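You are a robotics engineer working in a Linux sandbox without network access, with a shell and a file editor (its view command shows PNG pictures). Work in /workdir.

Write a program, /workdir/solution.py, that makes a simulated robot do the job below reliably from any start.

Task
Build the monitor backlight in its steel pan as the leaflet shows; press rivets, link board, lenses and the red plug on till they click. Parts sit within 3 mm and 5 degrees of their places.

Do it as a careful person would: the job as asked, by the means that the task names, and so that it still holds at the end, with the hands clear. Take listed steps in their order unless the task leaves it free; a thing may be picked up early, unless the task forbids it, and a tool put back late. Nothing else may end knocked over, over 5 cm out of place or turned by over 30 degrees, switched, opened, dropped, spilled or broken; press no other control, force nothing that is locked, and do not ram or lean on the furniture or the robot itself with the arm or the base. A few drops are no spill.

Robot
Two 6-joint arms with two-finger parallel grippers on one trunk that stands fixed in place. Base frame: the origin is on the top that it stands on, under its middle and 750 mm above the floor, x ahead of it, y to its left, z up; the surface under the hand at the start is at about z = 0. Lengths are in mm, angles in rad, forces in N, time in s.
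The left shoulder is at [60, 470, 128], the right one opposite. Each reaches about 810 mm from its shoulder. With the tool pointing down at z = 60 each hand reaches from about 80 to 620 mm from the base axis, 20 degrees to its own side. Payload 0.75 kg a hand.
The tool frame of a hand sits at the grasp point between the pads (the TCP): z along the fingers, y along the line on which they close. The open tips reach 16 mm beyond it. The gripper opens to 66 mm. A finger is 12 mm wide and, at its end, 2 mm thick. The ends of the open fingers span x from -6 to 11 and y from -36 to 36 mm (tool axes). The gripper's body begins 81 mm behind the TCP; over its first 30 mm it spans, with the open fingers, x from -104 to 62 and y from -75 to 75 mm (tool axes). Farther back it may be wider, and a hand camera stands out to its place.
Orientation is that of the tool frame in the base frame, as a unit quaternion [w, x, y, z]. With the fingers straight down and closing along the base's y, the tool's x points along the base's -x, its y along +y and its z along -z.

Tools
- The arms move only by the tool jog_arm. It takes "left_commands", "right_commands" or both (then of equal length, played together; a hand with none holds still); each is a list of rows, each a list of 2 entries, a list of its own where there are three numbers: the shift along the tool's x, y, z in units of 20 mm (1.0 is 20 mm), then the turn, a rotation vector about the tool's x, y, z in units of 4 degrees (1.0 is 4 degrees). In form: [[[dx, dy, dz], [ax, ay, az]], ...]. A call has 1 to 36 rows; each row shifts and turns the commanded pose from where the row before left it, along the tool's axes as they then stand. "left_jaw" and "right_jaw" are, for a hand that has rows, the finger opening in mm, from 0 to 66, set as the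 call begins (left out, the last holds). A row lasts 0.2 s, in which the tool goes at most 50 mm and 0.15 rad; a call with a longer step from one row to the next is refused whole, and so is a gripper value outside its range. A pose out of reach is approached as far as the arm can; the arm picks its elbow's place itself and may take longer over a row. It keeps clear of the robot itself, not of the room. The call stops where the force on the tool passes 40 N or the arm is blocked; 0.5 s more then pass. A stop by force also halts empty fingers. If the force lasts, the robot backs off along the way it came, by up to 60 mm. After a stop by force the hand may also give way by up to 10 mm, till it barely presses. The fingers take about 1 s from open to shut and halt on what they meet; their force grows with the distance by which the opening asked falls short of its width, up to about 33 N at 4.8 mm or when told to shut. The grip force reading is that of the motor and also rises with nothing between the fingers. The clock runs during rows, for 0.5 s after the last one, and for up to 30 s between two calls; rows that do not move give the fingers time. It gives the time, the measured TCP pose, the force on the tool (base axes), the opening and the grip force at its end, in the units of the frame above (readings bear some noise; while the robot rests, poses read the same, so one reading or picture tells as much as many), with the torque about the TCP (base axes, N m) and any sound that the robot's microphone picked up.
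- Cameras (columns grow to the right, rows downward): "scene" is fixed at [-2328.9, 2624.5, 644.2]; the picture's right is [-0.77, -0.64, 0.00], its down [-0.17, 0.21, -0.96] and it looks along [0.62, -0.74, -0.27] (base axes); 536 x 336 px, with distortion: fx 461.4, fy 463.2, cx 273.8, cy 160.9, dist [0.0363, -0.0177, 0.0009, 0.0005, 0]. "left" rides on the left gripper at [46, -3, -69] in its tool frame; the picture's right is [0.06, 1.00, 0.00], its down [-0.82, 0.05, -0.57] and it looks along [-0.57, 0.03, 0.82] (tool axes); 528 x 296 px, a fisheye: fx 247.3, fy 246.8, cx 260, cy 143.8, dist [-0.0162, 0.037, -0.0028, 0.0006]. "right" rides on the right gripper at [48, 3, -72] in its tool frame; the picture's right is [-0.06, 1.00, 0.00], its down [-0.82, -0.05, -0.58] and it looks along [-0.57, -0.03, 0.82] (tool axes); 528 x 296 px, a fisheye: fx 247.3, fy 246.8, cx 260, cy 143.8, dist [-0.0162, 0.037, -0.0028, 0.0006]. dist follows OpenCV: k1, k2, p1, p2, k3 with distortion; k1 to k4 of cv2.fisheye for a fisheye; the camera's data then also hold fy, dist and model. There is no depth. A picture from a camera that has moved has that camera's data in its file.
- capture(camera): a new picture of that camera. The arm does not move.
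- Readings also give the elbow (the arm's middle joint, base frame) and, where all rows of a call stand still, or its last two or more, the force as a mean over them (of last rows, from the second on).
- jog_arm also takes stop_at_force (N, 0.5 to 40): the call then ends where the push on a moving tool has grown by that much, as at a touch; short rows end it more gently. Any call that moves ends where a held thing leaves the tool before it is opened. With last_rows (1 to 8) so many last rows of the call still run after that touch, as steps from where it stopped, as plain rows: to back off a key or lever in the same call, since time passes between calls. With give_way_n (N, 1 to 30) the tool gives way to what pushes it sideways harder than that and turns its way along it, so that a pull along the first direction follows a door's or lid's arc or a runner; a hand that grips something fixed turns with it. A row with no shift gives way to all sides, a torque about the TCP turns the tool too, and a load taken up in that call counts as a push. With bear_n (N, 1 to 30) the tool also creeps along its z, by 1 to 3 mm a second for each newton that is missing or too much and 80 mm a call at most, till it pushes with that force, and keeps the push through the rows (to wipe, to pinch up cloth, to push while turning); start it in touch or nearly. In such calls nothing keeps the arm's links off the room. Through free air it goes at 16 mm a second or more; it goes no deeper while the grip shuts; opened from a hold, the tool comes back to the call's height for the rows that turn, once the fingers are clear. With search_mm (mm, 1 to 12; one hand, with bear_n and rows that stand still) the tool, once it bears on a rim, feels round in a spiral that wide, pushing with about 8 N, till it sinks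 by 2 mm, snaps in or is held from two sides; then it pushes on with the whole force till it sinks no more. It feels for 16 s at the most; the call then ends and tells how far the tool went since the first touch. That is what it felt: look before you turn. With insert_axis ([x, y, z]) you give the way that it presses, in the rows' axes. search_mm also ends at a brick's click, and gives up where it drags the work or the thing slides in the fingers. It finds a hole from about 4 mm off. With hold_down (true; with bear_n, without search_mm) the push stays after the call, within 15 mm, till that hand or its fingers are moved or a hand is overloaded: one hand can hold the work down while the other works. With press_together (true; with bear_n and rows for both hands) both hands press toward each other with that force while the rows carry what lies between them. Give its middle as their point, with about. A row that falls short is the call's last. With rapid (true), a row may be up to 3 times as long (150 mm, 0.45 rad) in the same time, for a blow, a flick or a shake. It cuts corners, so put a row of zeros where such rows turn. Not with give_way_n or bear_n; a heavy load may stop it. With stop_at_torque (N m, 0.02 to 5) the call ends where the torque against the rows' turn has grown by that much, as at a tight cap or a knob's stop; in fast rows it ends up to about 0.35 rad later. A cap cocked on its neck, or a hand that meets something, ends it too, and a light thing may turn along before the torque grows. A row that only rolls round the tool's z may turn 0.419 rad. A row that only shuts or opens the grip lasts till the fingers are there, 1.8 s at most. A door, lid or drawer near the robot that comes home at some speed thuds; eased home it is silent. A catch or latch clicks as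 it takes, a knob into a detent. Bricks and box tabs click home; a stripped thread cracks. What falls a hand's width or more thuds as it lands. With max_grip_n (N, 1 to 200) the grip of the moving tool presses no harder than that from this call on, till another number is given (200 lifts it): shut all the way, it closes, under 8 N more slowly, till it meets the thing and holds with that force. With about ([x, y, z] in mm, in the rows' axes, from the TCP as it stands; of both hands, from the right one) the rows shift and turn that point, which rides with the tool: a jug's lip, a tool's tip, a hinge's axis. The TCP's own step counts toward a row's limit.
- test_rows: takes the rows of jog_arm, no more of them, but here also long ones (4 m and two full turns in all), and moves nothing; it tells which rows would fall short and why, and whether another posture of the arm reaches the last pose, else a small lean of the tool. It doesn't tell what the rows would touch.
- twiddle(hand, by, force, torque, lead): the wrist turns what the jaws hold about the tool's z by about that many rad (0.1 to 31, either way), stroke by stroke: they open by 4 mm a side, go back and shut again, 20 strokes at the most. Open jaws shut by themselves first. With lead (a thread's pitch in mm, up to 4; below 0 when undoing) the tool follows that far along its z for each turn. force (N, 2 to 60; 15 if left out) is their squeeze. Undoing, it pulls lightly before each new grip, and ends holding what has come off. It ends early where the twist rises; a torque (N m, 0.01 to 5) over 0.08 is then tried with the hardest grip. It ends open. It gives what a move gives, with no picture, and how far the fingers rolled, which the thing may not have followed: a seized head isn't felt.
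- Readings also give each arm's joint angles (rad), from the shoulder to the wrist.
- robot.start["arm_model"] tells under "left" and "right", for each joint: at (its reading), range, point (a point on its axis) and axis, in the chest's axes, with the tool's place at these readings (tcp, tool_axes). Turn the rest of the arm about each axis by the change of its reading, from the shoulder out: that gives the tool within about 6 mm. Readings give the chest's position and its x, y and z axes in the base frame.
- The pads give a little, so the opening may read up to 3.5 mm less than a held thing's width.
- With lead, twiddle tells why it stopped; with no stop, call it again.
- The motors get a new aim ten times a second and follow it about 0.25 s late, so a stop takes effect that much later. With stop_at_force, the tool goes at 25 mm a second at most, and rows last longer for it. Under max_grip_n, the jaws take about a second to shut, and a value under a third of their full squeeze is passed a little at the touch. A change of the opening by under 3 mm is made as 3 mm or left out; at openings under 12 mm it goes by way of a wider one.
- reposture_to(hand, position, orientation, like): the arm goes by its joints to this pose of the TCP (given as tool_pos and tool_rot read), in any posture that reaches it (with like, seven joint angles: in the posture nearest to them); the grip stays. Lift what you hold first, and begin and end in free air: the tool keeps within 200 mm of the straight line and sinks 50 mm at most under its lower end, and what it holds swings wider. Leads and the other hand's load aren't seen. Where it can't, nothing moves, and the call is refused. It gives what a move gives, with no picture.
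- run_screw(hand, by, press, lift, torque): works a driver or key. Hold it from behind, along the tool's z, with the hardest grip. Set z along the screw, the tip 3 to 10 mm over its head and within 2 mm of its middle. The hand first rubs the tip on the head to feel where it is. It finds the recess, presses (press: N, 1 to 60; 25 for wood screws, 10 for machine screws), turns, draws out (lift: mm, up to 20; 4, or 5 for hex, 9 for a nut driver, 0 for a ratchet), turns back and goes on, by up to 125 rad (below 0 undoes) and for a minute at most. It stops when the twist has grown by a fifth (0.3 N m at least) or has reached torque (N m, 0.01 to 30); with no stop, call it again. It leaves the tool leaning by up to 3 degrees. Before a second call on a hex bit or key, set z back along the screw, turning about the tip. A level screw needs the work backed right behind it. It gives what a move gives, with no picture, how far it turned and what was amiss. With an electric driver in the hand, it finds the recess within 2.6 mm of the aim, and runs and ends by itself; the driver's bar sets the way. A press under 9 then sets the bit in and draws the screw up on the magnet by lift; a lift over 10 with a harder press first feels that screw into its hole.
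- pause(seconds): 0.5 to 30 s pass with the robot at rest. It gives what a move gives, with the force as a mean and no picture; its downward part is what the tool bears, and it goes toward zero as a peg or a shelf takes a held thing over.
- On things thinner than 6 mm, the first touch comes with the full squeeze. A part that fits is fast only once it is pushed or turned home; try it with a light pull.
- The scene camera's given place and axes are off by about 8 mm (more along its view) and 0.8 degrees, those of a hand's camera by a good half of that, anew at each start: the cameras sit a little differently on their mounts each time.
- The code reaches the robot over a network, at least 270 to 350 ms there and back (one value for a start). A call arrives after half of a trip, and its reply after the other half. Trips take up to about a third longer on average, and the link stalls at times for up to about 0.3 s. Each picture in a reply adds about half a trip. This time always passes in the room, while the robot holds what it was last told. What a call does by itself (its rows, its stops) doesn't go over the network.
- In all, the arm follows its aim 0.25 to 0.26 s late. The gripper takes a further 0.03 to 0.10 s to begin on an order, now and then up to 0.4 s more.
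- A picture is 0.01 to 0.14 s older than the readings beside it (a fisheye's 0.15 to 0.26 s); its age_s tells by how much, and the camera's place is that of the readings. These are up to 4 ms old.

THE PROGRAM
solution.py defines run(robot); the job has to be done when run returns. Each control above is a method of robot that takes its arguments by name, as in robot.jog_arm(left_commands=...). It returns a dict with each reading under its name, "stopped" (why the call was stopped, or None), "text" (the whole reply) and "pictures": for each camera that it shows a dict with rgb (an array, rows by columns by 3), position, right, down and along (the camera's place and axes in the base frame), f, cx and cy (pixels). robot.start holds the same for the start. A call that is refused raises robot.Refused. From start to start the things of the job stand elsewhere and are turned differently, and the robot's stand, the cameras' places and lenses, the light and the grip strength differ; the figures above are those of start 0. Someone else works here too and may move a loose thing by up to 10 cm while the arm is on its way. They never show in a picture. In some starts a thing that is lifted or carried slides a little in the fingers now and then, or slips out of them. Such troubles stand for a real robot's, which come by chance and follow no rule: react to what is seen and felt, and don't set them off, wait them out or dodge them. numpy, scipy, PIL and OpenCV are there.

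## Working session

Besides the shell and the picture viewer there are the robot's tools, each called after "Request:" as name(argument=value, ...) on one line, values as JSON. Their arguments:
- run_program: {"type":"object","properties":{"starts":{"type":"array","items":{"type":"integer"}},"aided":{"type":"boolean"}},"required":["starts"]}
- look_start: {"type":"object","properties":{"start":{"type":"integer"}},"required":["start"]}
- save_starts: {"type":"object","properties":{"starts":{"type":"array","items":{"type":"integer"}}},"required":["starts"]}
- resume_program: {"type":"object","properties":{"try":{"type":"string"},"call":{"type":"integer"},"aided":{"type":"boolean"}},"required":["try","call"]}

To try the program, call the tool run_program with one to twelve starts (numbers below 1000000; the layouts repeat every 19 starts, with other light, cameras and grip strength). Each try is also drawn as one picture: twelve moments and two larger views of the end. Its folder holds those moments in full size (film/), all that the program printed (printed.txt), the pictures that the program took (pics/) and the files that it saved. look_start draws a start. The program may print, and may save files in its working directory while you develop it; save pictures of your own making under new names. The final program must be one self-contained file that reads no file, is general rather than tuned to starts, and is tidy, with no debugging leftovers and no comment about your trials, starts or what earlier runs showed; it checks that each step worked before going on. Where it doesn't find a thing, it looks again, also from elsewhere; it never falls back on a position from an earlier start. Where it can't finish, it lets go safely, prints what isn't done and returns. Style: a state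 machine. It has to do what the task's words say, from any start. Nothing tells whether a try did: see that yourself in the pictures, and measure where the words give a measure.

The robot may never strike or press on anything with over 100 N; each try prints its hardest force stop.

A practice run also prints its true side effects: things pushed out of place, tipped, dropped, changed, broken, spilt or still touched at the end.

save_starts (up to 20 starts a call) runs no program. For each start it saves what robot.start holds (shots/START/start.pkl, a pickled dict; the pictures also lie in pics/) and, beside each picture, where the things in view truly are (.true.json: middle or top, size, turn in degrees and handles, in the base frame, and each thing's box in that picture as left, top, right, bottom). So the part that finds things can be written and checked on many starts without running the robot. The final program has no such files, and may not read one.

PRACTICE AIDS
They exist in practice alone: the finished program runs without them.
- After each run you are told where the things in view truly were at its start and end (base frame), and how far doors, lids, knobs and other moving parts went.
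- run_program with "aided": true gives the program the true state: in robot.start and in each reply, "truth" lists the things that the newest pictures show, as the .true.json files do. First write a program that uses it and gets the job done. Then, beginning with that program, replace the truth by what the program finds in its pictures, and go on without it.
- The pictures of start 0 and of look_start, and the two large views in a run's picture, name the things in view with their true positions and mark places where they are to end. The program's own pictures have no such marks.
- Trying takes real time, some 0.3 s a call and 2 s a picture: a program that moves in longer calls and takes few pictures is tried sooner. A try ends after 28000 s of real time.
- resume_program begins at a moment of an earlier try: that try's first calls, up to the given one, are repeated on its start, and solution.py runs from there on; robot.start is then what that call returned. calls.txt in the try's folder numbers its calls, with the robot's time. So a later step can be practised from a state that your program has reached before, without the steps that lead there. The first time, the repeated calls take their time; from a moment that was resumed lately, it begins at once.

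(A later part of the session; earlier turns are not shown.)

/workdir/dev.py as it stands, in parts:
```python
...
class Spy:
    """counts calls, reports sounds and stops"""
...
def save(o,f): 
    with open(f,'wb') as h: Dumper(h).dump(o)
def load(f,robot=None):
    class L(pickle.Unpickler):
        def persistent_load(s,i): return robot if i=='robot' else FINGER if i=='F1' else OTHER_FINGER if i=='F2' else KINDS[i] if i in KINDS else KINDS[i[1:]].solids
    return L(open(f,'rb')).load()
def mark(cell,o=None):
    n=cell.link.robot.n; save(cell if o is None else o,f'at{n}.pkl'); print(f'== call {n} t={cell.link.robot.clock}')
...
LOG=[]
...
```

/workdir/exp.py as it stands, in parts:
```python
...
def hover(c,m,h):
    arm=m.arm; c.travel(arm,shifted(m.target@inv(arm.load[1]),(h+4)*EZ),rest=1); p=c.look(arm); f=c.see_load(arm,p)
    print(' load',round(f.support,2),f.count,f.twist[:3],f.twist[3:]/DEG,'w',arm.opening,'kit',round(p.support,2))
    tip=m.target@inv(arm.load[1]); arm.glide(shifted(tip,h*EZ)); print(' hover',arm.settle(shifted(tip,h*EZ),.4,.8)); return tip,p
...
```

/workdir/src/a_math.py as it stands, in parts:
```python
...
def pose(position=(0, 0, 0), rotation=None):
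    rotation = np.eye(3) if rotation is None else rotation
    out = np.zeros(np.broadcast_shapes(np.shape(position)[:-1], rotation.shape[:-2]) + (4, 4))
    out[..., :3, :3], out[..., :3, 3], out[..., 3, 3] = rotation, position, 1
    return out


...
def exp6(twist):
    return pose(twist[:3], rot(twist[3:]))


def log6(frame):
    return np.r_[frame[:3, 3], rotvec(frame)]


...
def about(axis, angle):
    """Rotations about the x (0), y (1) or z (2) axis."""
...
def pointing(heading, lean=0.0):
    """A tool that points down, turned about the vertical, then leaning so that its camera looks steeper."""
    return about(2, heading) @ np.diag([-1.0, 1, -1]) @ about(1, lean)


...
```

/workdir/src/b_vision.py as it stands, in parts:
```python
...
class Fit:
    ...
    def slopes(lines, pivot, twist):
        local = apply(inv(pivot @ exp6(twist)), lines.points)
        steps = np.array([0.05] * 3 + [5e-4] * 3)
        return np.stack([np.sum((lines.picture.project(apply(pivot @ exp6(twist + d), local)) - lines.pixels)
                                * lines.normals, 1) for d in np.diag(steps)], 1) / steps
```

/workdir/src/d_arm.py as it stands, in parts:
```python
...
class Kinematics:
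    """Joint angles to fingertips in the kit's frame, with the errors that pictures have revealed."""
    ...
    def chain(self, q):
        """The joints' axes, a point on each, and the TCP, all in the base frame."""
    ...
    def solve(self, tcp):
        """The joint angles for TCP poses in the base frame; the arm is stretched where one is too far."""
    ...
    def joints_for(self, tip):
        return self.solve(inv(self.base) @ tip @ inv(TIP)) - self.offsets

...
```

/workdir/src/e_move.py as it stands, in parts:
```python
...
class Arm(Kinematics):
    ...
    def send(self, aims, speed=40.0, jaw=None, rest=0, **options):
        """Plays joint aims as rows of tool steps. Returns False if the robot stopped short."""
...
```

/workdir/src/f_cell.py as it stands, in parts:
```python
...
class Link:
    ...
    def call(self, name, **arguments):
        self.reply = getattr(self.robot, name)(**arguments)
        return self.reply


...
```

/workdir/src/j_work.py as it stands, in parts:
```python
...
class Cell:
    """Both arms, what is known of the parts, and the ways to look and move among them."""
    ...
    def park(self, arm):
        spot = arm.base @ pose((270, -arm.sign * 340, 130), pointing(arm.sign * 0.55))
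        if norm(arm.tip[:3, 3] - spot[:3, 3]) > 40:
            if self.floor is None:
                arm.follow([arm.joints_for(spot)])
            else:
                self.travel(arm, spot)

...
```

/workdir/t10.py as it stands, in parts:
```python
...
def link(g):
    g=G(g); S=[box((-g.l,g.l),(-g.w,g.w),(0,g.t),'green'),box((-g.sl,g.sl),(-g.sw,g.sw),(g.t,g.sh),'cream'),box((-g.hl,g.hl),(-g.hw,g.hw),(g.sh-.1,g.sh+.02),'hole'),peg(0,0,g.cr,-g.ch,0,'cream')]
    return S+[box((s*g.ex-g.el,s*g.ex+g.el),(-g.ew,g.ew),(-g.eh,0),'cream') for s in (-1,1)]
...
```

```bash
cd /workdir
cat > t13.py <<'E'
from dev import *
np.set_printoptions(precision=1)
for e in load(sys.argv[1]):
    if len(e['aims']) and e['by'][-1]!='press':
        print(e['by'][-2][:6].ljust(6),str(len(e['aims'])).rjust(2),'dq',(e['q']-e['q0'])*1e3 if np.abs(e['q']-e['q0']).max()<.1 else np.sign(e['aims'][-1]-e['aims'][-2]),'aim-q',(e['aim']-e['q'])*1e3,'da',(e['aim']-e['a0'])*1e3 if e['by'][-2]=='settle' else '')
E
python3 t13.py runs/015_start0/log.pkl
```

```text
travel 13 dq [-1. -1.  1.  1. -1.  1.] aim-q [ 0.9 -5.5 10.1 -2.1 -0.5 15.8] da 
travel  7 dq [-1.  1.  1.  1. -1. -1.] aim-q [ 7.7  1.9 10.7 -6.7 -2.3 16.6] da 
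glide   3 dq [  8.1  38.6  36.4  -0.3 -75.2  38.6] aim-q [  5.5   3.1  15.8  -3.1 -14.5   2. ] da 
settle  2 dq [-1.4  2.9  2.5  0.9 -3.5 -2. ] aim-q [-7.2  7.1 -6.3 -7.   0.4  4.7] da [-14.1   7.  -19.6  -3.   11.4   0.6]
settle  1 dq [-1.2  2.7 -3.2 -0.9  5.   1.8] aim-q [-6.8  6.1 -1.4 -5.3 -8.1  0.8] da [-0.8  1.6  1.7  0.9 -3.5 -2. ]
settle  1 dq [-0.8  3.1 -1.7  0.8  0.6 -1.3] aim-q [ 1.1  5.5 -2.7 -6.9 -3.8  3.9] da [ 7.1  2.4 -3.1 -0.9  5.   1.8]
travel 11 dq [-1.  1.  1.  0. -1.  1.] aim-q [ 0.9  0.3 11.3  0.2 -8.4 -3.8] da 
glide   2 dq [-1.  1. -1.  1.  1. -1.] aim-q [-6.3  2.3 -4.2  2.4 -2.1 -2.9] da 
settle  2 dq [ 0.4  0.5 -1.   0.3  0.3  4.9] aim-q [ 4.6 -6.6  5.1  2.3 -8.  -3.9] da [11.3 -8.3  8.4  0.1 -5.5  3.9]
settle  1 dq [ 0.1  0.8 -2.   2.6  2.4 -0.3] aim-q [ 4.8 -6.9  6.2  0.4 -9.7  1.3] da [ 0.3  0.5 -1.   0.7  0.7  4.9]
settle  1 dq [-0.1  0.7 -4.9  1.1  1.6 -0.1] aim-q [-1.1 -6.8  9.   0.4 -9.3  1.1] da [-5.9  0.8 -2.   1.1  1.9 -0.3]
settle  1 dq [-0.4  3.2 -1.4 -0.5  2.7 -0.3] aim-q [ 5.4 -0.2 15.3 -3.6 -7.   1.3] da [ 6.1  9.7  4.8 -4.4  5.  -0.1]
settle  1 dq [ 0.6  2.5 -8.3  0.5 12.   2.8] aim-q [ -1.7  -8.8  12.9   1.4 -13.2  -1.8] da [ -6.4  -6.  -10.7   5.5   5.9  -0.3]
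settle  1 dq [-0.4  7.1 -8.3 -0.1  1.2 -0.4] aim-q [-0.7 -2.   2.4 -3.9 -5.8  1.4] da [  0.6  13.8 -18.7  -5.3   8.7   2.8]
glide   3 dq [  0.6  -8.5  21.3   1.4 -26.3   0.3] aim-q [ -1.7 -13.   26.6   1.3 -19.  -10.7] da 
run     1 dq [ 0.3  3.3 -6.9 -0.5  8.1 -2. ] aim-q [ -1.4 -10.2  14.4  -3.3 -13.8   1. ] da 
glide   2 dq [  0.8  -7.  -66.6  -3.8  92.1   1.9] aim-q [ -1.9 -32.8  11.4  -0.  -14.6  -2.9] da 
travel 20 dq [-1.  1.  1. -1. -1.  1.] aim-q [ 2.4  1.8  9.1 -7.7 -2.   9.3] da 
glide   2 dq [ 1.  1.  1. -1. -1.  1.] aim-q [  4.    1.5  13.7 -14.   -8.5  11. ] da 
travel 29 dq [ 0.  1.  1.  1. -1. -1.] aim-q [-4.1  2.6  9.8 -0.1 -3.8 -6.7] da 
glide   1 dq [-10.3  16.3  -0.3  17.1   6.3 -15.2] aim-q [ -5.5   6.6 -11.   -0.2   6.7  -2.6] da 
settle  1 dq [-1.1  1.8 -3.3  2.1  0.5  1.5] aim-q [  0.2 -23.4  -2.1  -6.9  -4.9   0.7] da [  4.5 -28.1   5.7  -4.6 -11.1   4.7]
settle  1 dq [ 0.4 -3.5  1.1  0.6 -3.7  4.1] aim-q [ -1.3 -21.2   3.7  -5.4  -0.6  -1.9] da [-1.1 -1.3  6.9  2.1  0.5  1.5]
glide   2 dq [  0.   12.2 -10.4  -3.2   8.1  -3.4] aim-q [-0.9  4.4 -1.1 -9.3 -1.4 -6.5] da 
run     1 dq [ 0.8 -0.7 -1.6 -1.3  2.4  2.7] aim-q [-1.7 -7.5  6.7 -3.4 -6.6 -1.1] da 
glide   2 dq [  0.4 -45.6 -18.2  -3.8  51.9  47.8] aim-q [ -1.3 -24.7  -4.1  -7.1   4.2   0. ] da 
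travel 16 dq [ 1. -1.  1. -1. -1. -1.] aim-q [  3.1 -16.    8.7   2.7  -6.5 -13. ] da 
travel 10 dq [ 1.  1. -1. -1.  1.  1.] aim-q [ 4.8  1.2 -3.5 -3.7 -4.   0.7] da 
travel 14 dq [-1.  1.  1. -1. -1.  1.] aim-q [ 5.2  6.8  4.4 -1.3 -1.8  3.4] da 
glide   2 dq [  3.1  55.2   6.2 -17.7 -40.4  48.1] aim-q [ 7.   4.5 11.3 -8.5 -4.2  7.5] da 
settle  1 dq [-0.5 -0.9  1.3  1.   5.  -2.4] aim-q [ 0.7 -5.9  1.8  2.7 -3.8  0.5] da [ -6.8 -11.3  -8.2  12.1   5.3  -9.5]
settle  1 dq [ 0.8  1.8 -2.1 -0.1  1.1  1. ] aim-q [ 6.  -8.6  5.1  2.6 -9.4 -2.9] da [ 6.1 -0.9  1.3 -0.3 -4.5 -2.4]
travel 33 dq [-1.  1.  1.  1. -1.  1.] aim-q [  2.3  -7.1  27.3   3.8 -13.5  11.1] da 
glide   2 dq [ -3.4 -12.1  22.   20.7 -33.1  12.7] aim-q [ -7.1 -33.   32.7  11.2 -19.1   8.4] da 
settle  2 dq [-0.9 -2.1 10.6 -1.5 -1.2  1.6] aim-q [  6.  -28.1  17.5   0.7  -5.   -2. ] da [ 12.3   2.8  -4.6 -11.9  12.8  -8.9]
settle  1 dq [ 0.6 -0.8  1.1 -0.4 -0.2 -1.2] aim-q [  6.3 -30.8  18.3  -0.3  -6.    0.7] da [ 0.9 -3.6  1.9 -1.5 -1.2  1.6]
settle  1 dq [ 0.6 -1.   0.9 -1.1  4.2 -0.7] aim-q [  6.5 -32.7  18.    0.3 -10.5   0.2] da [ 0.8 -2.9  0.6 -0.4 -0.2 -1.2]
settle  2 dq [-0.3  1.2 -3.2  1.  -2.4 -0.2] aim-q [  6.9 -17.5  10.5   5.4 -14.1  -0.2] da [  0.1  16.4 -10.7   6.   -6.   -0.7]
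settle  1 dq [ 0.1 -0.2 -0.6 -0.1  5.9 -4. ] aim-q [  7.2 -34.6  19.8  -0.5 -12.6   3.5] da [  0.4 -17.3   8.7  -6.    7.3  -0.2]
settle  2 dq [ 0.5 -1.9  3.3 -0.2 -8.9  2.9] aim-q [  6.4 -15.1   4.2   6.1  -8.1  -3.3] da [ -0.2  17.5 -12.3   6.4  -4.4  -4. ]
glide   3 dq [ -5.7   1.9  -0.6  10.2 -11.    9.1] aim-q [ -3.1 -18.9  30.7   7.9 -19.8  10.2] da 
run     1 dq [-0.3  0.8 -4.6  1.3  5.4 -2. ] aim-q [  0.6 -17.8  14.   -1.4 -12.8   2. ] da 
glide   2 dq [  0.8 -45.3 -28.9 -16.7  54.1 -43.5] aim-q [ -0.5 -27.3  -3.    1.9  -0.1  -5.6] da 
```

```bash
cd /workdir; cat > t13.py <<'E'
from dev import *
f=lambda v:''.join(f'{x:6.1f}' for x in v)
for e in load(sys.argv[1])[:int(sys.argv[2])]:
    K=Kinematics(e['side']); J=K.slopes(e['q'],K.chain(e['q'])[2][:3,3]); t=-J.T@np.r_[e['F'],np.array(e['M'])*1000]/STIFFNESS*1e3
    print(e['by'][-2][:6].ljust(6),str(len(e['aims'])).rjust(2),'dq',f(np.clip((e['q']-e['q0'])*1e3,-99,99)),' |aim-q',f((e['aim']-e['q'])*1e3),' |read',f(t))
E
python3 t13.py runs/015_start0/log.pkl 32; sed -n 114,122p runs/015_start0/calls.txt | cut -c1-300
```

```text
travel 13 dq  -99.0 -99.0  99.0   9.0 -99.0  99.0  |aim-q    0.9  -5.5  10.1  -2.1  -0.5  15.8  |read   -0.5   1.0   4.9   2.5   6.0   9.7
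travel  7 dq   47.4  99.0 -99.0  -2.8 -99.0  87.0  |aim-q    7.7   1.9  10.7  -6.7  -2.3  16.6  |read   -1.2   3.0   3.6   0.2   1.6   3.6
glide   3 dq    8.1  38.6  36.4  -0.3 -75.2  38.6  |aim-q    5.5   3.1  15.8  -3.1 -14.5   2.0  |read    0.7   3.2   4.4   2.8   3.1   8.4
settle  2 dq   -1.4   2.9   2.5   0.9  -3.5  -2.0  |aim-q   -7.2   7.1  -6.3  -7.0   0.4   4.7  |read   -4.9  -1.3  -8.4  -3.6 -14.2  -1.1
settle  1 dq   -1.2   2.7  -3.2  -0.9   5.0   1.8  |aim-q   -6.8   6.1  -1.4  -5.3  -8.1   0.8  |read    0.3  -0.2  -5.0   1.5  -9.9  -0.3
settle  1 dq   -0.8   3.1  -1.7   0.8   0.6  -1.3  |aim-q    1.1   5.5  -2.7  -6.9  -3.8   3.9  |read   -2.2  -2.3  -8.6  -0.3 -12.3  -0.8
pick    0 dq    1.1   1.5  -0.7  -2.3  -0.2   2.4  |aim-q    0.0   4.0  -2.1  -4.6  -3.5   1.5  |read   -0.3  -0.9  -6.7  -0.1 -11.1  -1.9
travel 11 dq   99.0  99.0 -99.0  -5.7  99.0 -82.9  |aim-q    0.9   0.3  11.3   0.2  -8.4  -3.8  |read    3.6   2.5   1.4   1.3  -1.0  -7.9
glide   2 dq   -2.6  69.7 -99.0   6.7  99.0 -13.5  |aim-q   -6.3   2.3  -4.2   2.4  -2.1  -2.9  |read   -0.2  -2.9 -10.2   1.1 -21.8  -5.2
settle  2 dq    0.4   0.5  -1.0   0.3   0.3   4.9  |aim-q    4.6  -6.6   5.1   2.3  -8.0  -3.9  |read    2.4  -0.5  -8.6   1.7 -21.8   3.3
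settle  1 dq    0.1   0.8  -2.0   2.6   2.4  -0.3  |aim-q    4.8  -6.9   6.2   0.4  -9.7   1.3  |read   -1.8  -1.5  -7.4   0.1 -16.6  -0.1
settle  1 dq   -0.1   0.7  -4.9   1.1   1.6  -0.1  |aim-q   -1.1  -6.8   9.0   0.4  -9.3   1.1  |read    0.5  -4.6 -11.1   2.6 -20.7  -1.1
settle  1 dq   -0.4   3.2  -1.4  -0.5   2.7  -0.3  |aim-q    5.4  -0.2  15.3  -3.6  -7.0   1.3  |read    6.6   3.7  -2.8   3.7 -13.5  -0.4
settle  1 dq    0.6   2.5  -8.3   0.5  12.0   2.8  |aim-q   -1.7  -8.8  12.9   1.4 -13.2  -1.8  |read   -3.6  -2.4  -8.6  -1.6 -18.5  -0.9
settle  1 dq   -0.4   7.1  -8.3  -0.1   1.2  -0.4  |aim-q   -0.7  -2.0   2.4  -3.9  -5.8   1.4  |read   -3.8  -2.4 -10.1  -3.2 -22.2  -5.0
glide   3 dq    0.6  -8.5  21.3   1.4 -26.3   0.3  |aim-q   -1.7 -13.0  26.6   1.3 -19.0 -10.7  |read   -2.0   4.0   5.8  -0.9   8.0  -3.8
run     1 dq   -0.1   2.4   1.0  -0.5   1.2  -2.7  |aim-q   -1.1  -3.3  10.0  -3.4  -7.8   1.7  |read   -6.9  -1.4  -5.9  -5.9 -13.1  -6.3
run     1 dq   -0.1   0.6  -0.1  -0.0  -0.5  -0.2  |aim-q   -1.0   4.4  14.5  -3.9  -7.0  -0.8  |read    2.6   5.5  -0.1   1.3  -9.7  -2.1
run     1 dq    0.6   1.7  -1.2  -0.7  -2.3   0.7  |aim-q   -1.8  11.2  20.3  -3.4  -6.4  -1.7  |read   -3.6  13.9   7.3  -4.8  -4.6   6.3
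run     1 dq   -0.5   6.2  -3.2   0.3   3.3  -0.5  |aim-q   -0.7  14.6  27.0  -4.4 -13.2  -0.4  |read   -5.7  20.4   9.4  -5.3  -9.0  -5.1
run     1 dq    0.6   1.0  -1.5  -1.8   1.2   0.9  |aim-q   -1.8  27.8  29.8  -2.4 -12.6  -1.9  |read   -3.5  35.7  18.8  -6.5 -10.1  -0.3
run     1 dq   -0.1   1.9  -3.4   0.7   3.3  -0.2  |aim-q   -1.2  34.8  36.3  -4.9 -16.1  -0.8  |read   -3.8  39.4  16.7  -7.2 -22.2  -5.4
run     1 dq    0.0   0.1   0.2   0.0  -0.3  -0.0  |aim-q   -1.4  44.5  37.3  -4.3 -13.9  -1.0  |read    0.9  51.6  32.2  -4.6  -3.3  -0.6
run     1 dq    0.3   3.3  -6.9  -0.5   8.1  -2.0  |aim-q   -1.4 -10.2  14.4  -3.3 -13.8   1.0  |read   -2.7  -2.1  -5.4  -2.3  -9.6   1.1
releas  0 dq    0.2  -1.3   2.1  -1.9  -0.1   0.5  |aim-q   -1.6  -8.9  12.3  -1.4 -13.8   0.5  |read   -0.6  -0.7  -4.6   0.0 -10.7   1.2
glide   2 dq    0.8  -7.0 -66.6  -3.8  92.1   1.9  |aim-q   -1.9 -32.8  11.4  -0.0 -14.6  -2.9  |read    3.8  -5.3  -2.1   1.9   4.1   3.9
travel 20 dq   41.1 -99.0  99.0 -99.0 -99.0 -99.0  |aim-q    2.4   1.8   9.1  -7.7  -2.0   9.3  |read    1.9   5.1   4.7   3.5   0.7  -0.6
glide   2 dq    1.7  56.0  12.1 -99.0 -31.7  99.0  |aim-q    4.0   1.5  13.7 -14.0  -8.5  11.0  |read    6.3   4.2   3.3   2.9  -2.6  -0.5
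pick    0 dq   -1.6   0.3   1.3   0.8  -7.0  -4.2  |aim-q    5.6   1.1  12.4 -14.8  -1.5  15.1  |read    9.6   7.0   4.6   5.6  -4.4   2.8
travel 29 dq  -99.0  99.0 -99.0  99.0  99.0  99.0  |aim-q   -4.1   2.6   9.8  -0.1  -3.8  -6.7  |read    0.1   2.6   1.9  -3.1  -1.0  -3.4
glide   1 dq  -10.3  16.3  -0.3  17.1   6.3 -15.2  |aim-q   -5.5   6.6 -11.0  -0.2   6.7  -2.6  |read  -13.0  -0.4  -7.8   4.3 -16.0  -5.5
settle  1 dq   -1.1   1.8  -3.3   2.1   0.5   1.5  |aim-q    0.2 -23.4  -2.1  -6.9  -4.9   0.7  |read    1.6  -3.5   0.0   3.5   6.1   3.3
114 201.5 s jog_arm
115 203.9 s jog_arm
116 204.2 s capture
117 205.8 s jog_arm
118 207.1 s jog_arm
119 208.1 s jog_arm
120 209.1 s jog_arm
121 210.9 s jog_arm
122 214.2 s jog_arm
```

```bash
cd /workdir; cat > solution.py <<'E'
import sys,os; sys.path.insert(0,'/workdir')
from exp import *
def run(robot):
    robot=Spy(robot); c=Cell(robot); L,R=c.arms; rng=np.random.default_rng(0); c.park(L); A=R
    def moves(n):
        for i in range(n):
            while True:
                p=np.array([rng.uniform(240,440),rng.uniform(-330,90),rng.uniform(60,100)]); T=pose(p,pointing(rng.uniform(-1,2.5),rng.uniform(-.6,.6))); q=A.joints_for(T)
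                if np.all(q>JOINT_LOW+.1) and np.all(q<JOINT_HIGH-.1) and q[1]>-.1 and abs(q[3])<1.2 and q[2]>.7: break
            d=rng.choice([-1,1],6)*np.array([.03,.05,.05,.04,.04,.05])
            A.send([q-d]); A.send([q-d/2,q])
    moves(25)
    T=pose((330,-150,120),pointing(.8)); A.send([A.solve(T)]); x,y,z,w=Rotation.from_matrix(T[:3,:3]).as_quat()
    r=c.link.call('reposture_to',hand='right',position=T[:3,3].tolist(),orientation=[w,x,y,z]); print(r['text'][:300]); print(log6(inv(T)@A.tcp)); LOG.append(None)
    moves(25)
    save(LOG,'log.pkl')
E
```

```text
(no output)
```

Request:
run_program(starts=[1], aided=true)

```text
start 1: the program ran to its end; ended at 225 s after 103 calls; force stops 0; side effects: none; picture: runs/016_start1/film.png
truly, at the start (base frame, mm): white light bar middle [328.0, 230.0, 19.0], turned 0.0 degrees; white light bar middle [328.0, 295.0, 19.0], turned 0.0 degrees; round lens middle [286.0, -125.0, 12.0], turned -83.0 degrees; round lens middle [429.0, -213.0, 12.0], turned 165.0 degrees; round lens middle [362.0, -284.0, 5.0], turned 62.0 degrees; black push rivet middle [407.0, -139.0, 13.0], turned -56.0 degrees; round lens middle [457.0, 119.0, 12.0], turned -137.0 degrees; round lens middle [456.0, -263.0, 12.0], turned 61.0 degrees; round lens middle [334.0, -244.0, 12.0], turned 25.0 degrees; black push rivet middle [312.0, -294.0, 6.0], turned -92.0 degrees; green link board middle [238.0, -180.0, 15.0], turned 0.0 degrees; red power plug middle [381.0, 187.0, 13.0], turned 153.0 degrees; steel backlight pan middle [328.0, 45.0, 17.0], turned -90.0 degrees; red power lead middle [427.0, 145.0, 16.0]; black kit board middle [328.0, 45.0, 8.0], turned -90.0 degrees; leaflet middle [596.0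, 45.0, 133.0], turned -90.0 degrees
truly, at the end (base frame, mm): white light bar middle [328.0, 230.0, 19.0], turned 0.0 degrees; white light bar middle [328.0, 295.0, 19.0], turned 0.0 degrees; round lens middle [286.0, -125.0, 12.0], turned -83.0 degrees; round lens middle [429.0, -213.0, 12.0], turned 165.0 degrees; round lens middle [362.0, -284.0, 5.0], turned 62.0 degrees; black push rivet middle [407.0, -139.0, 13.0], turned -56.0 degrees; round lens middle [457.0, 119.0, 12.0], turned -137.0 degrees; round lens middle [456.0, -263.0, 12.0], turned 61.0 degrees; round lens middle [334.0, -244.0, 12.0], turned 25.0 degrees; black push rivet middle [312.0, -294.0, 6.0], turned -92.0 degrees; green link board middle [238.0, -180.0, 15.0], turned 0.0 degrees; red power plug middle [381.0, 187.0, 13.0], turned 153.0 degrees; steel backlight pan middle [328.0, 45.0, 17.0], turned -90.0 degrees; black kit board middle [328.0, 45.0, 8.0], turned -90.0 degrees; yellow cloth middle [354.0, 472.0, 22.0], its own corners [[244.0, 441.0, 1.0], [367.0, 435.0, 1.0], [398.0, 553.0, 1.0], [325.0, 418.0, 22.0]], 18% lying open; red power lead middle [427.0, 145.0, 16.0]
clock: 121.2
left_tool_pos: [272.0, 339.0, 150.8]
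left_tool_rot: [0.012, 0.271, 0.963, -0.007]
left_wrist_force: [0.8, 0.1, 0.2]
left_torque: [-0.01, 0.0, 0.0]
left_grip_width: 66.0
left_gripper_force: 0.0
left_joint angles: [0.548, -0.344, 0.0, 2.185, 0.007, 1.276, -0.003]
left_elbow: [22.0, 493.1,
[ 2.09 -2.44  5.2  -0.    0.02  0.  ]
```

```bash
cd /workdir; cat > t14.py <<'E'
from dev import *
from scipy.optimize import least_squares
np.set_printoptions(precision=1)
log=load('runs/016_start1/log.pkl'); k=log.index(None); K=Kinematics('right')
sets=[[e for e in part if e['side']=='right' and len(e['aims'])==2] for part in (log[:k],log[k+1:])]
def feats(e):
    q=e['q']; ax,pts,T=K.chain(q); return q,T
for S in sets:
    way=np.array([np.sign(e['aims'][1]-e['aims'][0]) for e in S]); q=np.array([e['q'] for e in S]); aim=np.array([e['aim'] for e in S])
    Ts=np.array([K.chain(a)[2] for a in aim]); P=pose((300,-150,100))
    G=np.array([K.slopes(x,K.chain(x)[2][:3,3]-80*K.chain(x)[2][:3,2])[2] for x in q])/STIFFNESS*1e3
    for name,useE,useG,useC in (('const',0,0,1),('E',1,0,0),('E+c',1,0,1),('E+g',1,1,0),('E+g+c',1,1,1)):
        def res(x):
            E=P@exp6(x[:6]*[1,1,1,1e-3,1e-3,1e-3]*useE)@inv(P)
            return ((K.solve(E@Ts)-q)*1e3-way*x[6:12]-useC*x[12:18]-useG*x[18]*G).ravel()
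        x=least_squares(lambda x:np.r_[res(x),.01*x],np.zeros(19)).x
        print(name.ljust(6),'rms',res(x).reshape(-1,6).std(0),'E',x[:6],'f',x[6:12],'c',x[12:18],'g',x[18:])
E
python3 t14.py
```

```text
const  rms [2.1 6.  9.2 6.6 5.4 4. ] E [0. 0. 0. 0. 0. 0.] f [ 4.5 11.1  6.5  3.4  6.4  6.2] c [-0.3 -6.   3.6 -5.9 -2.2  1.8] g [0.]
E      rms [2.  5.9 7.8 6.3 5.3 4. ] E [-0.2  1.8  0.1  5.   4.6 -3.1] f [ 4.6 10.4  7.5  3.5  5.7  7.1] c [0. 0. 0. 0. 0. 0.] g [0.]
E+c    rms [2.7 5.1 7.2 3.1 4.8 3.9] E [-2.1  2.2  7.5 17.2 -2.9 -4.1] f [ 4.3 11.2  8.   3.3  5.7  5.3] c [  2.  -22.4   2.6   4.3   1.    5. ] g [0.]
E+g    rms [2.  5.4 8.5 3.4 5.3 3.4] E [ 0.8  3.2  5.3 15.4 -4.4 -2.8] f [ 4.5 11.3  8.2  3.5  5.   6.9] c [0. 0. 0. 0. 0. 0.] g [6.1]
E+g+c  rms [2.8 5.  7.2 2.5 4.8 4. ] E [-2.2  2.6  7.3 18.1 -3.6 -3. ] f [ 4.3 11.4  7.9  3.3  5.4  5.4] c [  2.9 -17.    6.9   3.7  -0.4   4.6] g [3.2]
const  rms [3.3 5.6 6.9 2.8 5.4 3.4] E [0. 0. 0. 0. 0. 0.] f [ 2.3 12.2  9.3  3.1  2.4  6. ] c [  0.7 -18.6  -9.    0.9  -1.    0. ] g [0.]
E      rms [3.8 6.2 6.8 5.2 5.4 4.2] E [ -1.2  -1.9  -8.3 -17.4  15.6  -0.6] f [ 2.2 11.3  9.7  3.   2.5  6.8] c [0. 0. 0. 0. 0. 0.] g [0.]
E+c    rms [3.3 5.2 6.5 2.4 5.1 4. ] E [-1.  -1.1  2.3 -2.9  0.8 -1. ] f [ 2.4 12.   9.4  3.   2.3  6. ] c [  1.1 -24.3  -7.7  -0.4   6.    1.9] g [0.]
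E+g    rms [3.4 4.8 6.7 3.  5.5 3.4] E [ 0.1 -0.7 -2.  -5.7  3.9 -0.1] f [ 2.3 11.8  9.4  2.9  2.8  6.3] c [0. 0. 0. 0. 0. 0.] g [7.5]
E+g+c  rms [3.3 4.9 6.5 2.1 5.1 3.7] E [-1.7 -0.2  1.3 -1.5  0.7  1.8] f [ 2.4 12.   9.5  3.   2.6  5.9] c [  3.5 -14.6  -0.6   0.6   2.    1.1] g [4.9]
```

```bash
cd /workdir; cat >> t14.py <<'E'
r=res(x).reshape(-1,6); 
print(np.corrcoef(r.T).round(2)*100)
for e,ri,w in zip(S,r,way):
    J=K.slopes(e['q'],K.chain(e['q'])[2][:3,3]); c=J@ri/1e3; Rz=about(2,-e['q'][0])
    print(w.astype(int),ri,'cart',Rz@c[:3],Rz@c[3:]*1e3,'q',e['q'][1:5])
E
python3 t14.py | tail -31
```

```text
[[100.   7.  -1. -26.  -1.  73.]
 [  7. 100. -64.  15.  33. -10.]
 [ -1. -64. 100. -24. -80.  22.]
 [-26.  15. -24. 100.  22. -48.]
 [ -1.  33. -80.  22. 100. -21.]
 [ 73. -10.  22. -48. -21. 100.]]
[ 1 -1 -1  1  1 -1] [-2.   0.9  3.2  0.2  1.7 -3.5] cart [-1.4 -0.9 -1.3] [-0.1  6.3  1.1] q [ 0.3  1.7 -0.2  1.1]
[-1  1 -1  1 -1  1] [ 4.9 -2.6  5.  -4.6 -5.6  7.2] cart [-1.1  0.4 -1. ] [-6.   0.3 -1.5] q [-0.1  2.2  0.4  1.2]
[ 1  1  1  1 -1 -1] [ -8.    4.4 -10.    2.2   3.3  -6.1] cart [ 1.9 -3.3  0.9] [ 2.2 -2.2 -2.4] q [ 0.4  1.4 -0.   1.4]
[ 1 -1 -1  1  1 -1] [ 2.8  7.6  0.4 -1.2  2.3  3.2] cart [-1.1  0.8 -2.9] [-1.  10.2  0.1] q [ 0.1  2.  -0.   1. ]
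[-1  1  1  1 -1 -1] [ 0.7 -6.4  8.9  0.6 -4.4 -0.7] cart [-1.3  0.5  0.5] [ 0.7 -1.8  1.4] q [ 0.5  1.3 -0.   1.4]
[ 1 -1 -1  1 -1 -1] [  1.2   6.7   5.7  -2.1 -11.4   2.6] cart [ 0.2  0.  -4.2] [-2.5  1.1 -1. ] q [0.2 1.8 0.  1.3]
[-1 -1  1 -1  1  1] [-0.1 -7.9  5.9 -1.6 -4.2 -0.2] cart [-0.4 -0.4  2. ] [-1.8 -6.2 -0.3] q [0.5 1.4 0.2 1.3]
[-1  1 -1  1  1 -1] [-3.9  0.5  3.5  0.1 -3.6 -1.6] cart [-0.1 -1.7 -1.2] [-0.3  0.  -3.9] q [0.4 1.6 0.4 1.3]
[ 1  1 -1 -1  1 -1] [ 3.2 -3.9  3.6  1.2  1.6  0.5] cart [-1.3  1.2  0.4] [0.9 1.2 2. ] q [ 0.1  2.  -0.1  1.2]
[-1  1  1  1  1 -1] [ -0.6  -4.   13.2   2.  -11.7  -0. ] cart [-1.3 -0.2 -2. ] [ 0.2 -1.6 -5.9] q [0.3 1.6 0.4 1.3]
[ 1  1 -1  1  1 -1] [-0.3  3.4 -0.4  1.6 -2.   0.5] cart [ 0.4  0.2 -1.6] [ 1.7  1.  -0.7] q [ 0.4  1.4 -0.3  1.1]
[ 1  1 -1  1 -1  1] [-1.6  6.9 -7.1  2.9 -0.8 -7.6] cart [ 2.2 -0.2 -0.5] [ 0.4 -0.7  4.4] q [ 0.1  2.  -0.   0.8]
[ 1  1  1  1 -1  1] [ 0.8 -2.1 -1.1 -1.5  0.2 -3.1] cart [0.3 0.1 1.2] [-0.3 -2.6  3.9] q [ 0.6  1.2 -0.2  1.7]
[ 1 -1  1 -1 -1  1] [ 1.9  1.4 -2.8 -1.4  3.2 -2.9] cart [0.2 0.5 0.2] [-1.4  2.1  5.1] q [ 0.2  1.7 -0.1  1.2]
[1 1 1 1 1 1] [-1.7  3.7 -4.8  1.6  3.9 -2.8] cart [ 0.5 -0.5 -0.2] [ 1.   3.3 -0.6] q [ 0.2  1.8 -0.3  1.2]
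[-1  1  1 -1 -1  1] [ 1.2 -8.6  3.7  1.6  2.6  0.8] cart [-1.   1.   3.8] [ 1.7 -2.4  0.6] q [0.8 0.8 0.1 1.4]
[ 1 -1 -1  1 -1 -1] [-4.6 -5.6  4.2 -1.1  0.1 -0.8] cart [-0.9 -2.2  1.6] [-0.8 -1.2 -3.5] q [ 0.6  1.2 -0.1  1.7]
[ 1 -1  1 -1 -1 -1] [ 2.2 -5.5 -0.5  1.4 -1.9  3.8] cart [0.8 1.4 3. ] [ 1.1 -7.9 -1.8] q [ 0.7  1.  -0.   1.5]
[-1  1 -1  1  1 -1] [-1.9  1.7 -1.2 -0.8  4.4  1.9] cart [-0.8 -1.2 -0.5] [-1.   4.4 -4.6] q [ 0.7  1.  -0.2  1.5]
[-1  1 -1 -1 -1  1] [ 1.8  5.2 -9.5  5.7  6.5 -0.2] cart [1.4 1.7 0.2] [ 4.5  2.  -1.8] q [ 0.4  1.6 -0.2  1.5]
[-1  1  1 -1 -1 -1] [-7.7 -4.6  0.2 -0.9  2.9 -6.4] cart [-0.7 -3.2  2. ] [ 0.7 -0.1 -1.9] q [ 0.4  1.6 -0.2  1.5]
[-1 -1 -1 -1  1  1] [  4.3   2.4 -10.6  -3.4   3.9   5.2] cart [1.4 1.7 1.8] [-3.5 -4.  -0.3] q [0.8 0.9 0.1 1.5]
[ 1  1  1  1  1 -1] [  2.9   6.3 -12.8   0.2   9.9   0.8] cart [1.7 1.2 0.7] [-0.3  3.2  0.7] q [ 0.3  1.6 -0.1  1.1]
[-1  1 -1 -1  1 -1] [ 1.3 -3.9  7.9 -1.8 -6.1  5.8] cart [-0.3  0.3 -0.3] [-2.7 -1.6 -4.8] q [0.8 0.8 0.1 1.7]
[ 1  1 -1 -1 -1  1] [ 3.2  4.1 -5.  -0.9  5.3  3.6] cart [ 0.   1.4 -0.6] [-1.2  4.6  0.1] q [0.6 1.2 0.  1.5]
```

```bash
cd /workdir; cat > solution.py <<'E'
import sys,os; sys.path.insert(0,'/workdir')
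from exp import *
def run(robot):
    robot=Spy(robot); c=Cell(robot); L,R=c.arms; c.park(L); A=R; out={}
    T=pose((330,-100,150),pointing(.8)); A.send([A.solve(T)]); x,y,z,w=Rotation.from_matrix(T[:3,:3]).as_quat()
    c.link.call('reposture_to',hand='right',position=T[:3,3].tolist(),orientation=[w,x,y,z]); A.aim=q0=A.solve(T)
    d=np.array([.5,.6,-1,.6,1,1])*1e-3
    def series(name,n,step,rows,rest=0):
        A.send([q0-d*(n*step/2+80)]); A.send([q0-d*n*step/2]); o=out[name]=[(A.aim,A.joints)]
        for i in range(n):
            A.send([A.aim+d*step*(k+1)/rows for k in range(rows)],rest=rest); o.append((A.aim,A.joints))
    series('a',24,10,1); series('a2',24,10,1); series('small',24,3,1); series('big',12,40,1); series('rows4',12,40,4); series('rows10',12,20,10); series('rest',12,10,1,8)
    save(out,'out.pkl')
E
cat > t15.py <<'E'
from dev import *
np.set_printoptions(precision=1)
o=load(sys.argv[1]); K=Kinematics('right'); W={}
for k,s in o.items():
    w=[]
    for a,q in s:
        J=K.slopes(q,K.chain(q)[2][:3,3]); G=K.slopes(q,K.chain(q)[2][:3,3]-80*K.chain(q)[2][:3,2])[2]/STIFFNESS
        c=J@(q-a+7*G+np.array([3,12,-9,3,4,6])*1e-3); Rz=about(2,-q[0]); w.append(np.r_[Rz@c[:3],Rz@c[3:]*1e3])
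    w=W[k]=np.array(w); print(k.ljust(7),'mean',w.mean(0),'sd',w.std(0),'step',np.diff(w,axis=0).std(0),'step3',(w[3:]-w[:-3]).std(0))
for k in ('a','a2','small','rows10'):
    for j in (0,1,2,4): print(k,j,W[k][:,j])
E
```

```text
(no output)
```

Request:
run_program(starts=[2], aided=true)

```text
start 2: the program ran to its end; ended at 199 s after 137 calls; force stops 0; side effects: none; picture: runs/017_start2/film.png
truly, at the start (base frame, mm): white light bar middle [328.0, 230.0, 19.0], turned 0.0 degrees; white light bar middle [328.0, 295.0, 19.0], turned 0.0 degrees; round lens middle [283.0, -107.0, 12.0], turned -58.0 degrees; round lens middle [337.0, -213.0, 12.0], turned 119.0 degrees; round lens middle [371.0, -222.0, 12.0], turned -83.0 degrees; black push rivet middle [330.0, -118.0, 13.0], turned 18.0 degrees; round lens middle [470.0, -165.0, 12.0], turned -115.0 degrees; round lens middle [429.0, -230.0, 12.0], turned 85.0 degrees; round lens middle [478.0, -235.0, 12.0], turned -53.0 degrees; black push rivet middle [281.0, -330.0, 6.0], turned -146.0 degrees; green link board middle [246.0, -247.0, 15.0], turned -73.0 degrees; red power plug middle [421.0, 182.0, 13.0], turned 131.0 degrees; steel backlight pan middle [328.0, 45.0, 17.0], turned -90.0 degrees; black kit board middle [328.0, 45.0, 8.0], turned -90.0 degrees; red power lead middle [425.0, 123.0, 16.0]; leaflet middle [596.0, 45.0, 133.0], turned -90.0 degrees
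truly, at the end (base frame, mm): white light bar middle [328.0, 230.0, 19.0], turned 0.0 degrees; white light bar middle [328.0, 295.0, 19.0], turned 0.0 degrees; round lens middle [283.0, -107.0, 12.0], turned -58.0 degrees; round lens middle [337.0, -213.0, 12.0], turned 119.0 degrees; round lens middle [371.0, -222.0, 12.0], turned -83.0 degrees; black push rivet middle [330.0, -118.0, 13.0], turned 18.0 degrees; round lens middle [470.0, -165.0, 12.0], turned -115.0 degrees; round lens middle [429.0, -230.0, 12.0], turned 85.0 degrees; round lens middle [478.0, -235.0, 12.0], turned -53.0 degrees; black push rivet middle [281.0, -330.0, 6.0], turned -146.0 degrees; green link board middle [246.0, -247.0, 15.0], turned -73.0 degrees; red power plug middle [421.0, 182.0, 13.0], turned 131.0 degrees; steel backlight pan middle [328.0, 45.0, 17.0], turned -90.0 degrees; black kit board middle [328.0, 45.0, 8.0], turned -90.0 degrees; yellow cloth middle [354.0, 472.0, 22.0], its own corners [[244.0, 441.0, 1.0], [367.0, 435.0, 1.0], [398.0, 553.0, 1.0], [325.0, 418.0, 22.0]], 18% lying open; red power lead middle [425.0, 123.0, 16.0]
```

```bash
cd /workdir; python3 t15.py runs/017_start2/out.pkl
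```

```text
a       mean [-0.7 -1.  -3.3  0.3 10.  -2. ] sd [0.3 0.4 0.3 2.3 2.7 2.5] step [0.5 0.5 0.4 3.6 4.3 3.4] step3 [0.4 0.5 0.4 3.3 3.7 4.5]
a2      mean [-0.8 -1.2 -3.4 -0.1  9.1 -1.5] sd [0.3 0.4 0.4 2.4 2.2 2.7] step [0.4 0.5 0.5 3.9 3.2 4.7] step3 [0.4 0.5 0.4 3.8 2.9 4. ]
small   mean [-0.3 -1.2 -2.8 -0.6  8.9 -2.3] sd [0.4 0.5 0.4 2.7 2.2 2.2] step [0.3 0.8 0.4 3.7 3.1 3.1] step3 [0.5 0.8 0.5 4.  2.6 3.3]
big     mean [-0.4 -0.2 -2.3 -0.9  8.4  0.4] sd [0.3 0.7 0.2 2.2 1.7 2. ] step [0.5 0.5 0.3 2.6 2.8 3.4] step3 [0.5 0.5 0.2 2.7 2.6 2.4]
rows4   mean [-0.5 -0.6 -2.7 -0.6  9.6 -1.7] sd [0.3 0.3 0.2 2.7 2.  2.9] step [0.4 0.4 0.4 3.6 3.2 2.8] step3 [0.3 0.5 0.2 2.7 3.5 3.3]
rows10  mean [-0.6  0.  -1.9  0.9  9.4 -1.8] sd [0.4 0.7 0.7 2.5 2.5 2.5] step [0.6 0.8 0.5 3.3 3.6 4. ] step3 [0.4 1.4 1.2 4.3 3.6 3.6]
rest    mean [-0.5  0.2 -2.5  0.3 10.  -2. ] sd [0.3 0.5 0.4 1.7 2.3 3.2] step [0.5 0.9 0.5 2.6 3.9 4.5] step3 [0.3 1.  0.4 2.1 2.3 3.5]
a 0 [-1.  -0.4 -0.2 -1.4 -0.8 -0.7 -0.5 -1.  -0.6 -0.9 -0.5 -0.6 -0.7 -0.6 -0.7 -0.4 -0.9 -0.5 -0.3 -0.8 -1.1 -0.3 -1.1 -1.  -0.7]
a 1 [ 0.1 -0.9 -1.  -1.3 -0.9 -0.6 -1.6 -1.4 -1.3 -1.4 -1.2 -0.8 -1.2 -0.6 -1.  -1.5 -0.9 -1.1 -1.3 -1.1 -0.1 -1.2 -1.3 -1.1 -0.7]
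a 2 [-3.4 -3.1 -3.  -2.9 -2.8 -3.  -3.2 -3.  -3.1 -3.  -3.9 -3.6 -3.3 -3.4 -3.3 -3.8 -3.1 -3.3 -3.3 -3.2 -3.4 -3.2 -3.  -4.  -4. ]
a 4 [ 6.   9.6  7.6  7.5 10.9 10.6  6.5  7.  12.8  7.7 13.1  6.9 14.9  6.8 10.1 12.6  7.  11.1 12.1 14.4 10.2  9.6 11.3 14.9  8.3]
a2 0 [-1.1 -1.1 -1.  -0.8 -1.6 -0.5 -0.5 -0.9 -0.3 -1.  -0.8 -1.1 -0.6 -0.9 -0.7 -0.5 -0.6 -0.9 -0.5 -0.8 -0.8 -0.2 -0.4 -0.7 -0.9]
a2 1 [-0.1 -1.3 -1.2 -1.4 -1.4 -1.4 -0.9 -1.4 -1.4 -1.6 -1.2 -1.3 -0.9 -0.7 -1.5 -1.2 -1.8 -0.6 -1.2 -1.7 -1.2 -1.6 -1.2 -1.1 -1.6]
a2 2 [-2.8 -2.7 -2.7 -3.4 -3.1 -2.8 -3.6 -3.5 -3.6 -3.1 -3.7 -3.1 -3.  -3.2 -3.9 -3.  -3.4 -4.2 -3.8 -3.8 -4.  -3.3 -3.5 -3.6 -3.2]
a2 4 [10.6 11.3  7.8  5.8 10.   8.9 12.   7.9  8.  11.9  6.9  9.7 12.1  6.1  8.4  5.7  8.3  7.7  9.  12.7  8.6 11.  13.1  8.1  6. ]
small 0 [-0.1  0.   0.  -0.1 -0.4 -0.4 -0.4 -0.6 -0.4 -0.5 -0.6 -0.5 -0.5 -1.2 -1.  -1.  -0.7 -0.3  0.4 -0.2 -0.2 -0.2 -0.3  0.2  0.5]
small 1 [-0.9 -1.6 -1.8 -2.  -0.2 -1.7 -1.9 -0.9 -1.  -1.  -1.5  0.2 -0.7 -1.5 -1.4 -1.5 -0.8 -1.  -0.7 -1.6 -1.  -1.9 -1.2 -0.7 -0.6]
small 2 [-3.1 -2.8 -3.3 -3.  -3.2 -3.  -3.7 -3.1 -3.4 -2.9 -2.8 -2.5 -2.6 -3.1 -2.9 -2.7 -2.7 -2.2 -2.5 -3.1 -2.9 -2.9 -2.4 -1.9 -2.3]
small 4 [ 7.7  6.7  6.7  8.7 11.  10.2 11.2  9.1  7.3 10.1  8.3  6.7  7.6 10.3  8.5  6.7 14.3 12.4  6.8  9.5  9.4  5.8  8.4 13.1  6.7]
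rows10 0 [-1.1 -0.2 -0.8 -0.9  0.  -0.9 -0.8 -0.8 -0.6 -0.4 -0.2 -1.1 -0.4]
rows10 1 [ 1.1 -0.5 -0.7 -0.4  1.4  1.2  0.3 -0.9 -1.  -0.2  0.  -0.1  0.2]
rows10 2 [-3.  -2.5 -2.3 -1.5 -1.1 -0.6 -0.8 -1.7 -1.8 -2.6 -2.2 -2.5 -2.5]
rows10 4 [ 7.   9.3 11.   6.5  8.   8.4 14.9 11.1  7.  13.3  9.7  8.   7.6]
```

```bash
cd /workdir; cat > t14.py <<'E'
from dev import *
from scipy.optimize import least_squares
np.set_printoptions(precision=1)
log=load('runs/016_start1/log.pkl'); k=log.index(None); K=Kinematics('right')
sets=[[e for e in part if e['side']=='right' and len(e['aims'])==2] for part in (log[:k],log[k+1:])]
for S in sets:
    way=np.array([np.sign(e['aims'][1]-e['aims'][0]) for e in S]); q=np.array([e['q'] for e in S]); aim=np.array([e['aim'] for e in S])
    Ts=np.array([K.chain(a)[2] for a in aim]); P=pose((300,-150,100))
    G=np.array([K.slopes(x,K.chain(x)[2][:3,3]-80*K.chain(x)[2][:3,2])[2] for x in q])/STIFFNESS*1e3
    sc=np.array([1,1,1,1e-3,1e-3,1e-3])
    for name,uE,uG,uC,uR,uL in (('E+g',1,1,0,0,0),('E+g+R',1,1,0,1,0),('E+g+L',1,1,0,0,1),('all',1,1,1,1,1)):
        def res(x):
            E=P@exp6(x[:6]*sc*uE)@inv(P)
            return ((K.solve(E@Ts@exp6(x[19:25]*sc*uR))-q)*1e3-way*(x[6:12]+uL*x[25:31]*np.abs(G))-uC*x[12:18]-uG*x[18]*G).ravel()
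        x=least_squares(lambda x:np.r_[res(x),.01*x],np.zeros(31)).x
        print(name.ljust(6),'rms',res(x).reshape(-1,6).std(0),'E',x[:6],'f',x[6:12],'g',x[18:19],'R',x[19:25],'L',x[25:])
E
python3 t14.py
```

```text
E+g    rms [2.  5.4 8.5 3.4 5.3 3.4] E [ 0.8  3.2  5.3 15.4 -4.4 -2.8] f [ 4.5 11.3  8.2  3.5  5.   6.9] g [6.1] R [0. 0. 0. 0. 0. 0.] L [0. 0. 0. 0. 0. 0.]
E+g+R  rms [2.  5.1 7.7 3.4 5.4 3.5] E [ 0.9  2.8  6.6 14.8 -4.6 -4.3] f [ 4.5 11.4  8.6  3.   4.7  5.7] g [6.] R [-0.5  0.1  1.6  0.3 -0.4 -4. ] L [0. 0. 0. 0. 0. 0.]
E+g+L  rms [2.  5.1 8.5 3.3 5.3 3.4] E [ 0.8  3.1  5.  14.8 -4.  -2.8] f [ 4.5 -1.5  6.1  1.8  4.5  6.9] g [6.] R [-0.  0.  0.  0.  0. -0.] L [-0.   7.7  1.7  3.3  2.8  0. ]
all    rms [2.5 4.4 6.7 2.3 4.8 4.1] E [-1.1  2.   7.8 16.9 -5.4 -4.4] f [ 4.3 -3.6 22.1  2.   5.1  5.3] g [4.2] R [-0.3  0.3  2.  -0.4  0.1 -2.1] L [  0.    9.2 -11.3   2.3  -0.6   0. ]
E+g    rms [3.4 4.8 6.7 3.  5.5 3.4] E [ 0.1 -0.7 -2.  -5.7  3.9 -0.1] f [ 2.3 11.8  9.4  2.9  2.8  6.3] g [7.5] R [0. 0. 0. 0. 0. 0.] L [0. 0. 0. 0. 0. 0.]
E+g+R  rms [3.3 4.6 6.5 3.1 5.2 3.3] E [-0.3 -0.8 -3.6 -5.6  4.6  0.5] f [ 2.4 12.2  9.3  3.   2.8  6.2] g [7.5] R [-0.5 -0.4 -1.7  1.1 -0.4  0.8] L [0. 0. 0. 0. 0. 0.]
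E+g+L  rms [3.4 4.7 6.6 2.8 5.4 3.4] E [ 0.1 -0.7 -1.8 -5.7  3.5 -0.1] f [2.3 6.6 0.5 4.3 3.4 6.3] g [7.8] R [ 0.  0.  0.  0. -0.  0.] L [ 0.   3.   7.5 -4.  -2.9  0. ]
all    rms [3.2 4.5 6.2 2.1 4.9 3.7] E [-0.8 -1.5  0.7 -2.2  0.4 -1.7] f [2.6 7.4 5.7 3.3 3.7 5.9] g [4.2] R [-0.5 -0.3 -1.9  0.6 -0.   1. ] L [-0.   2.8  3.1 -1.  -7.   0. ]
```

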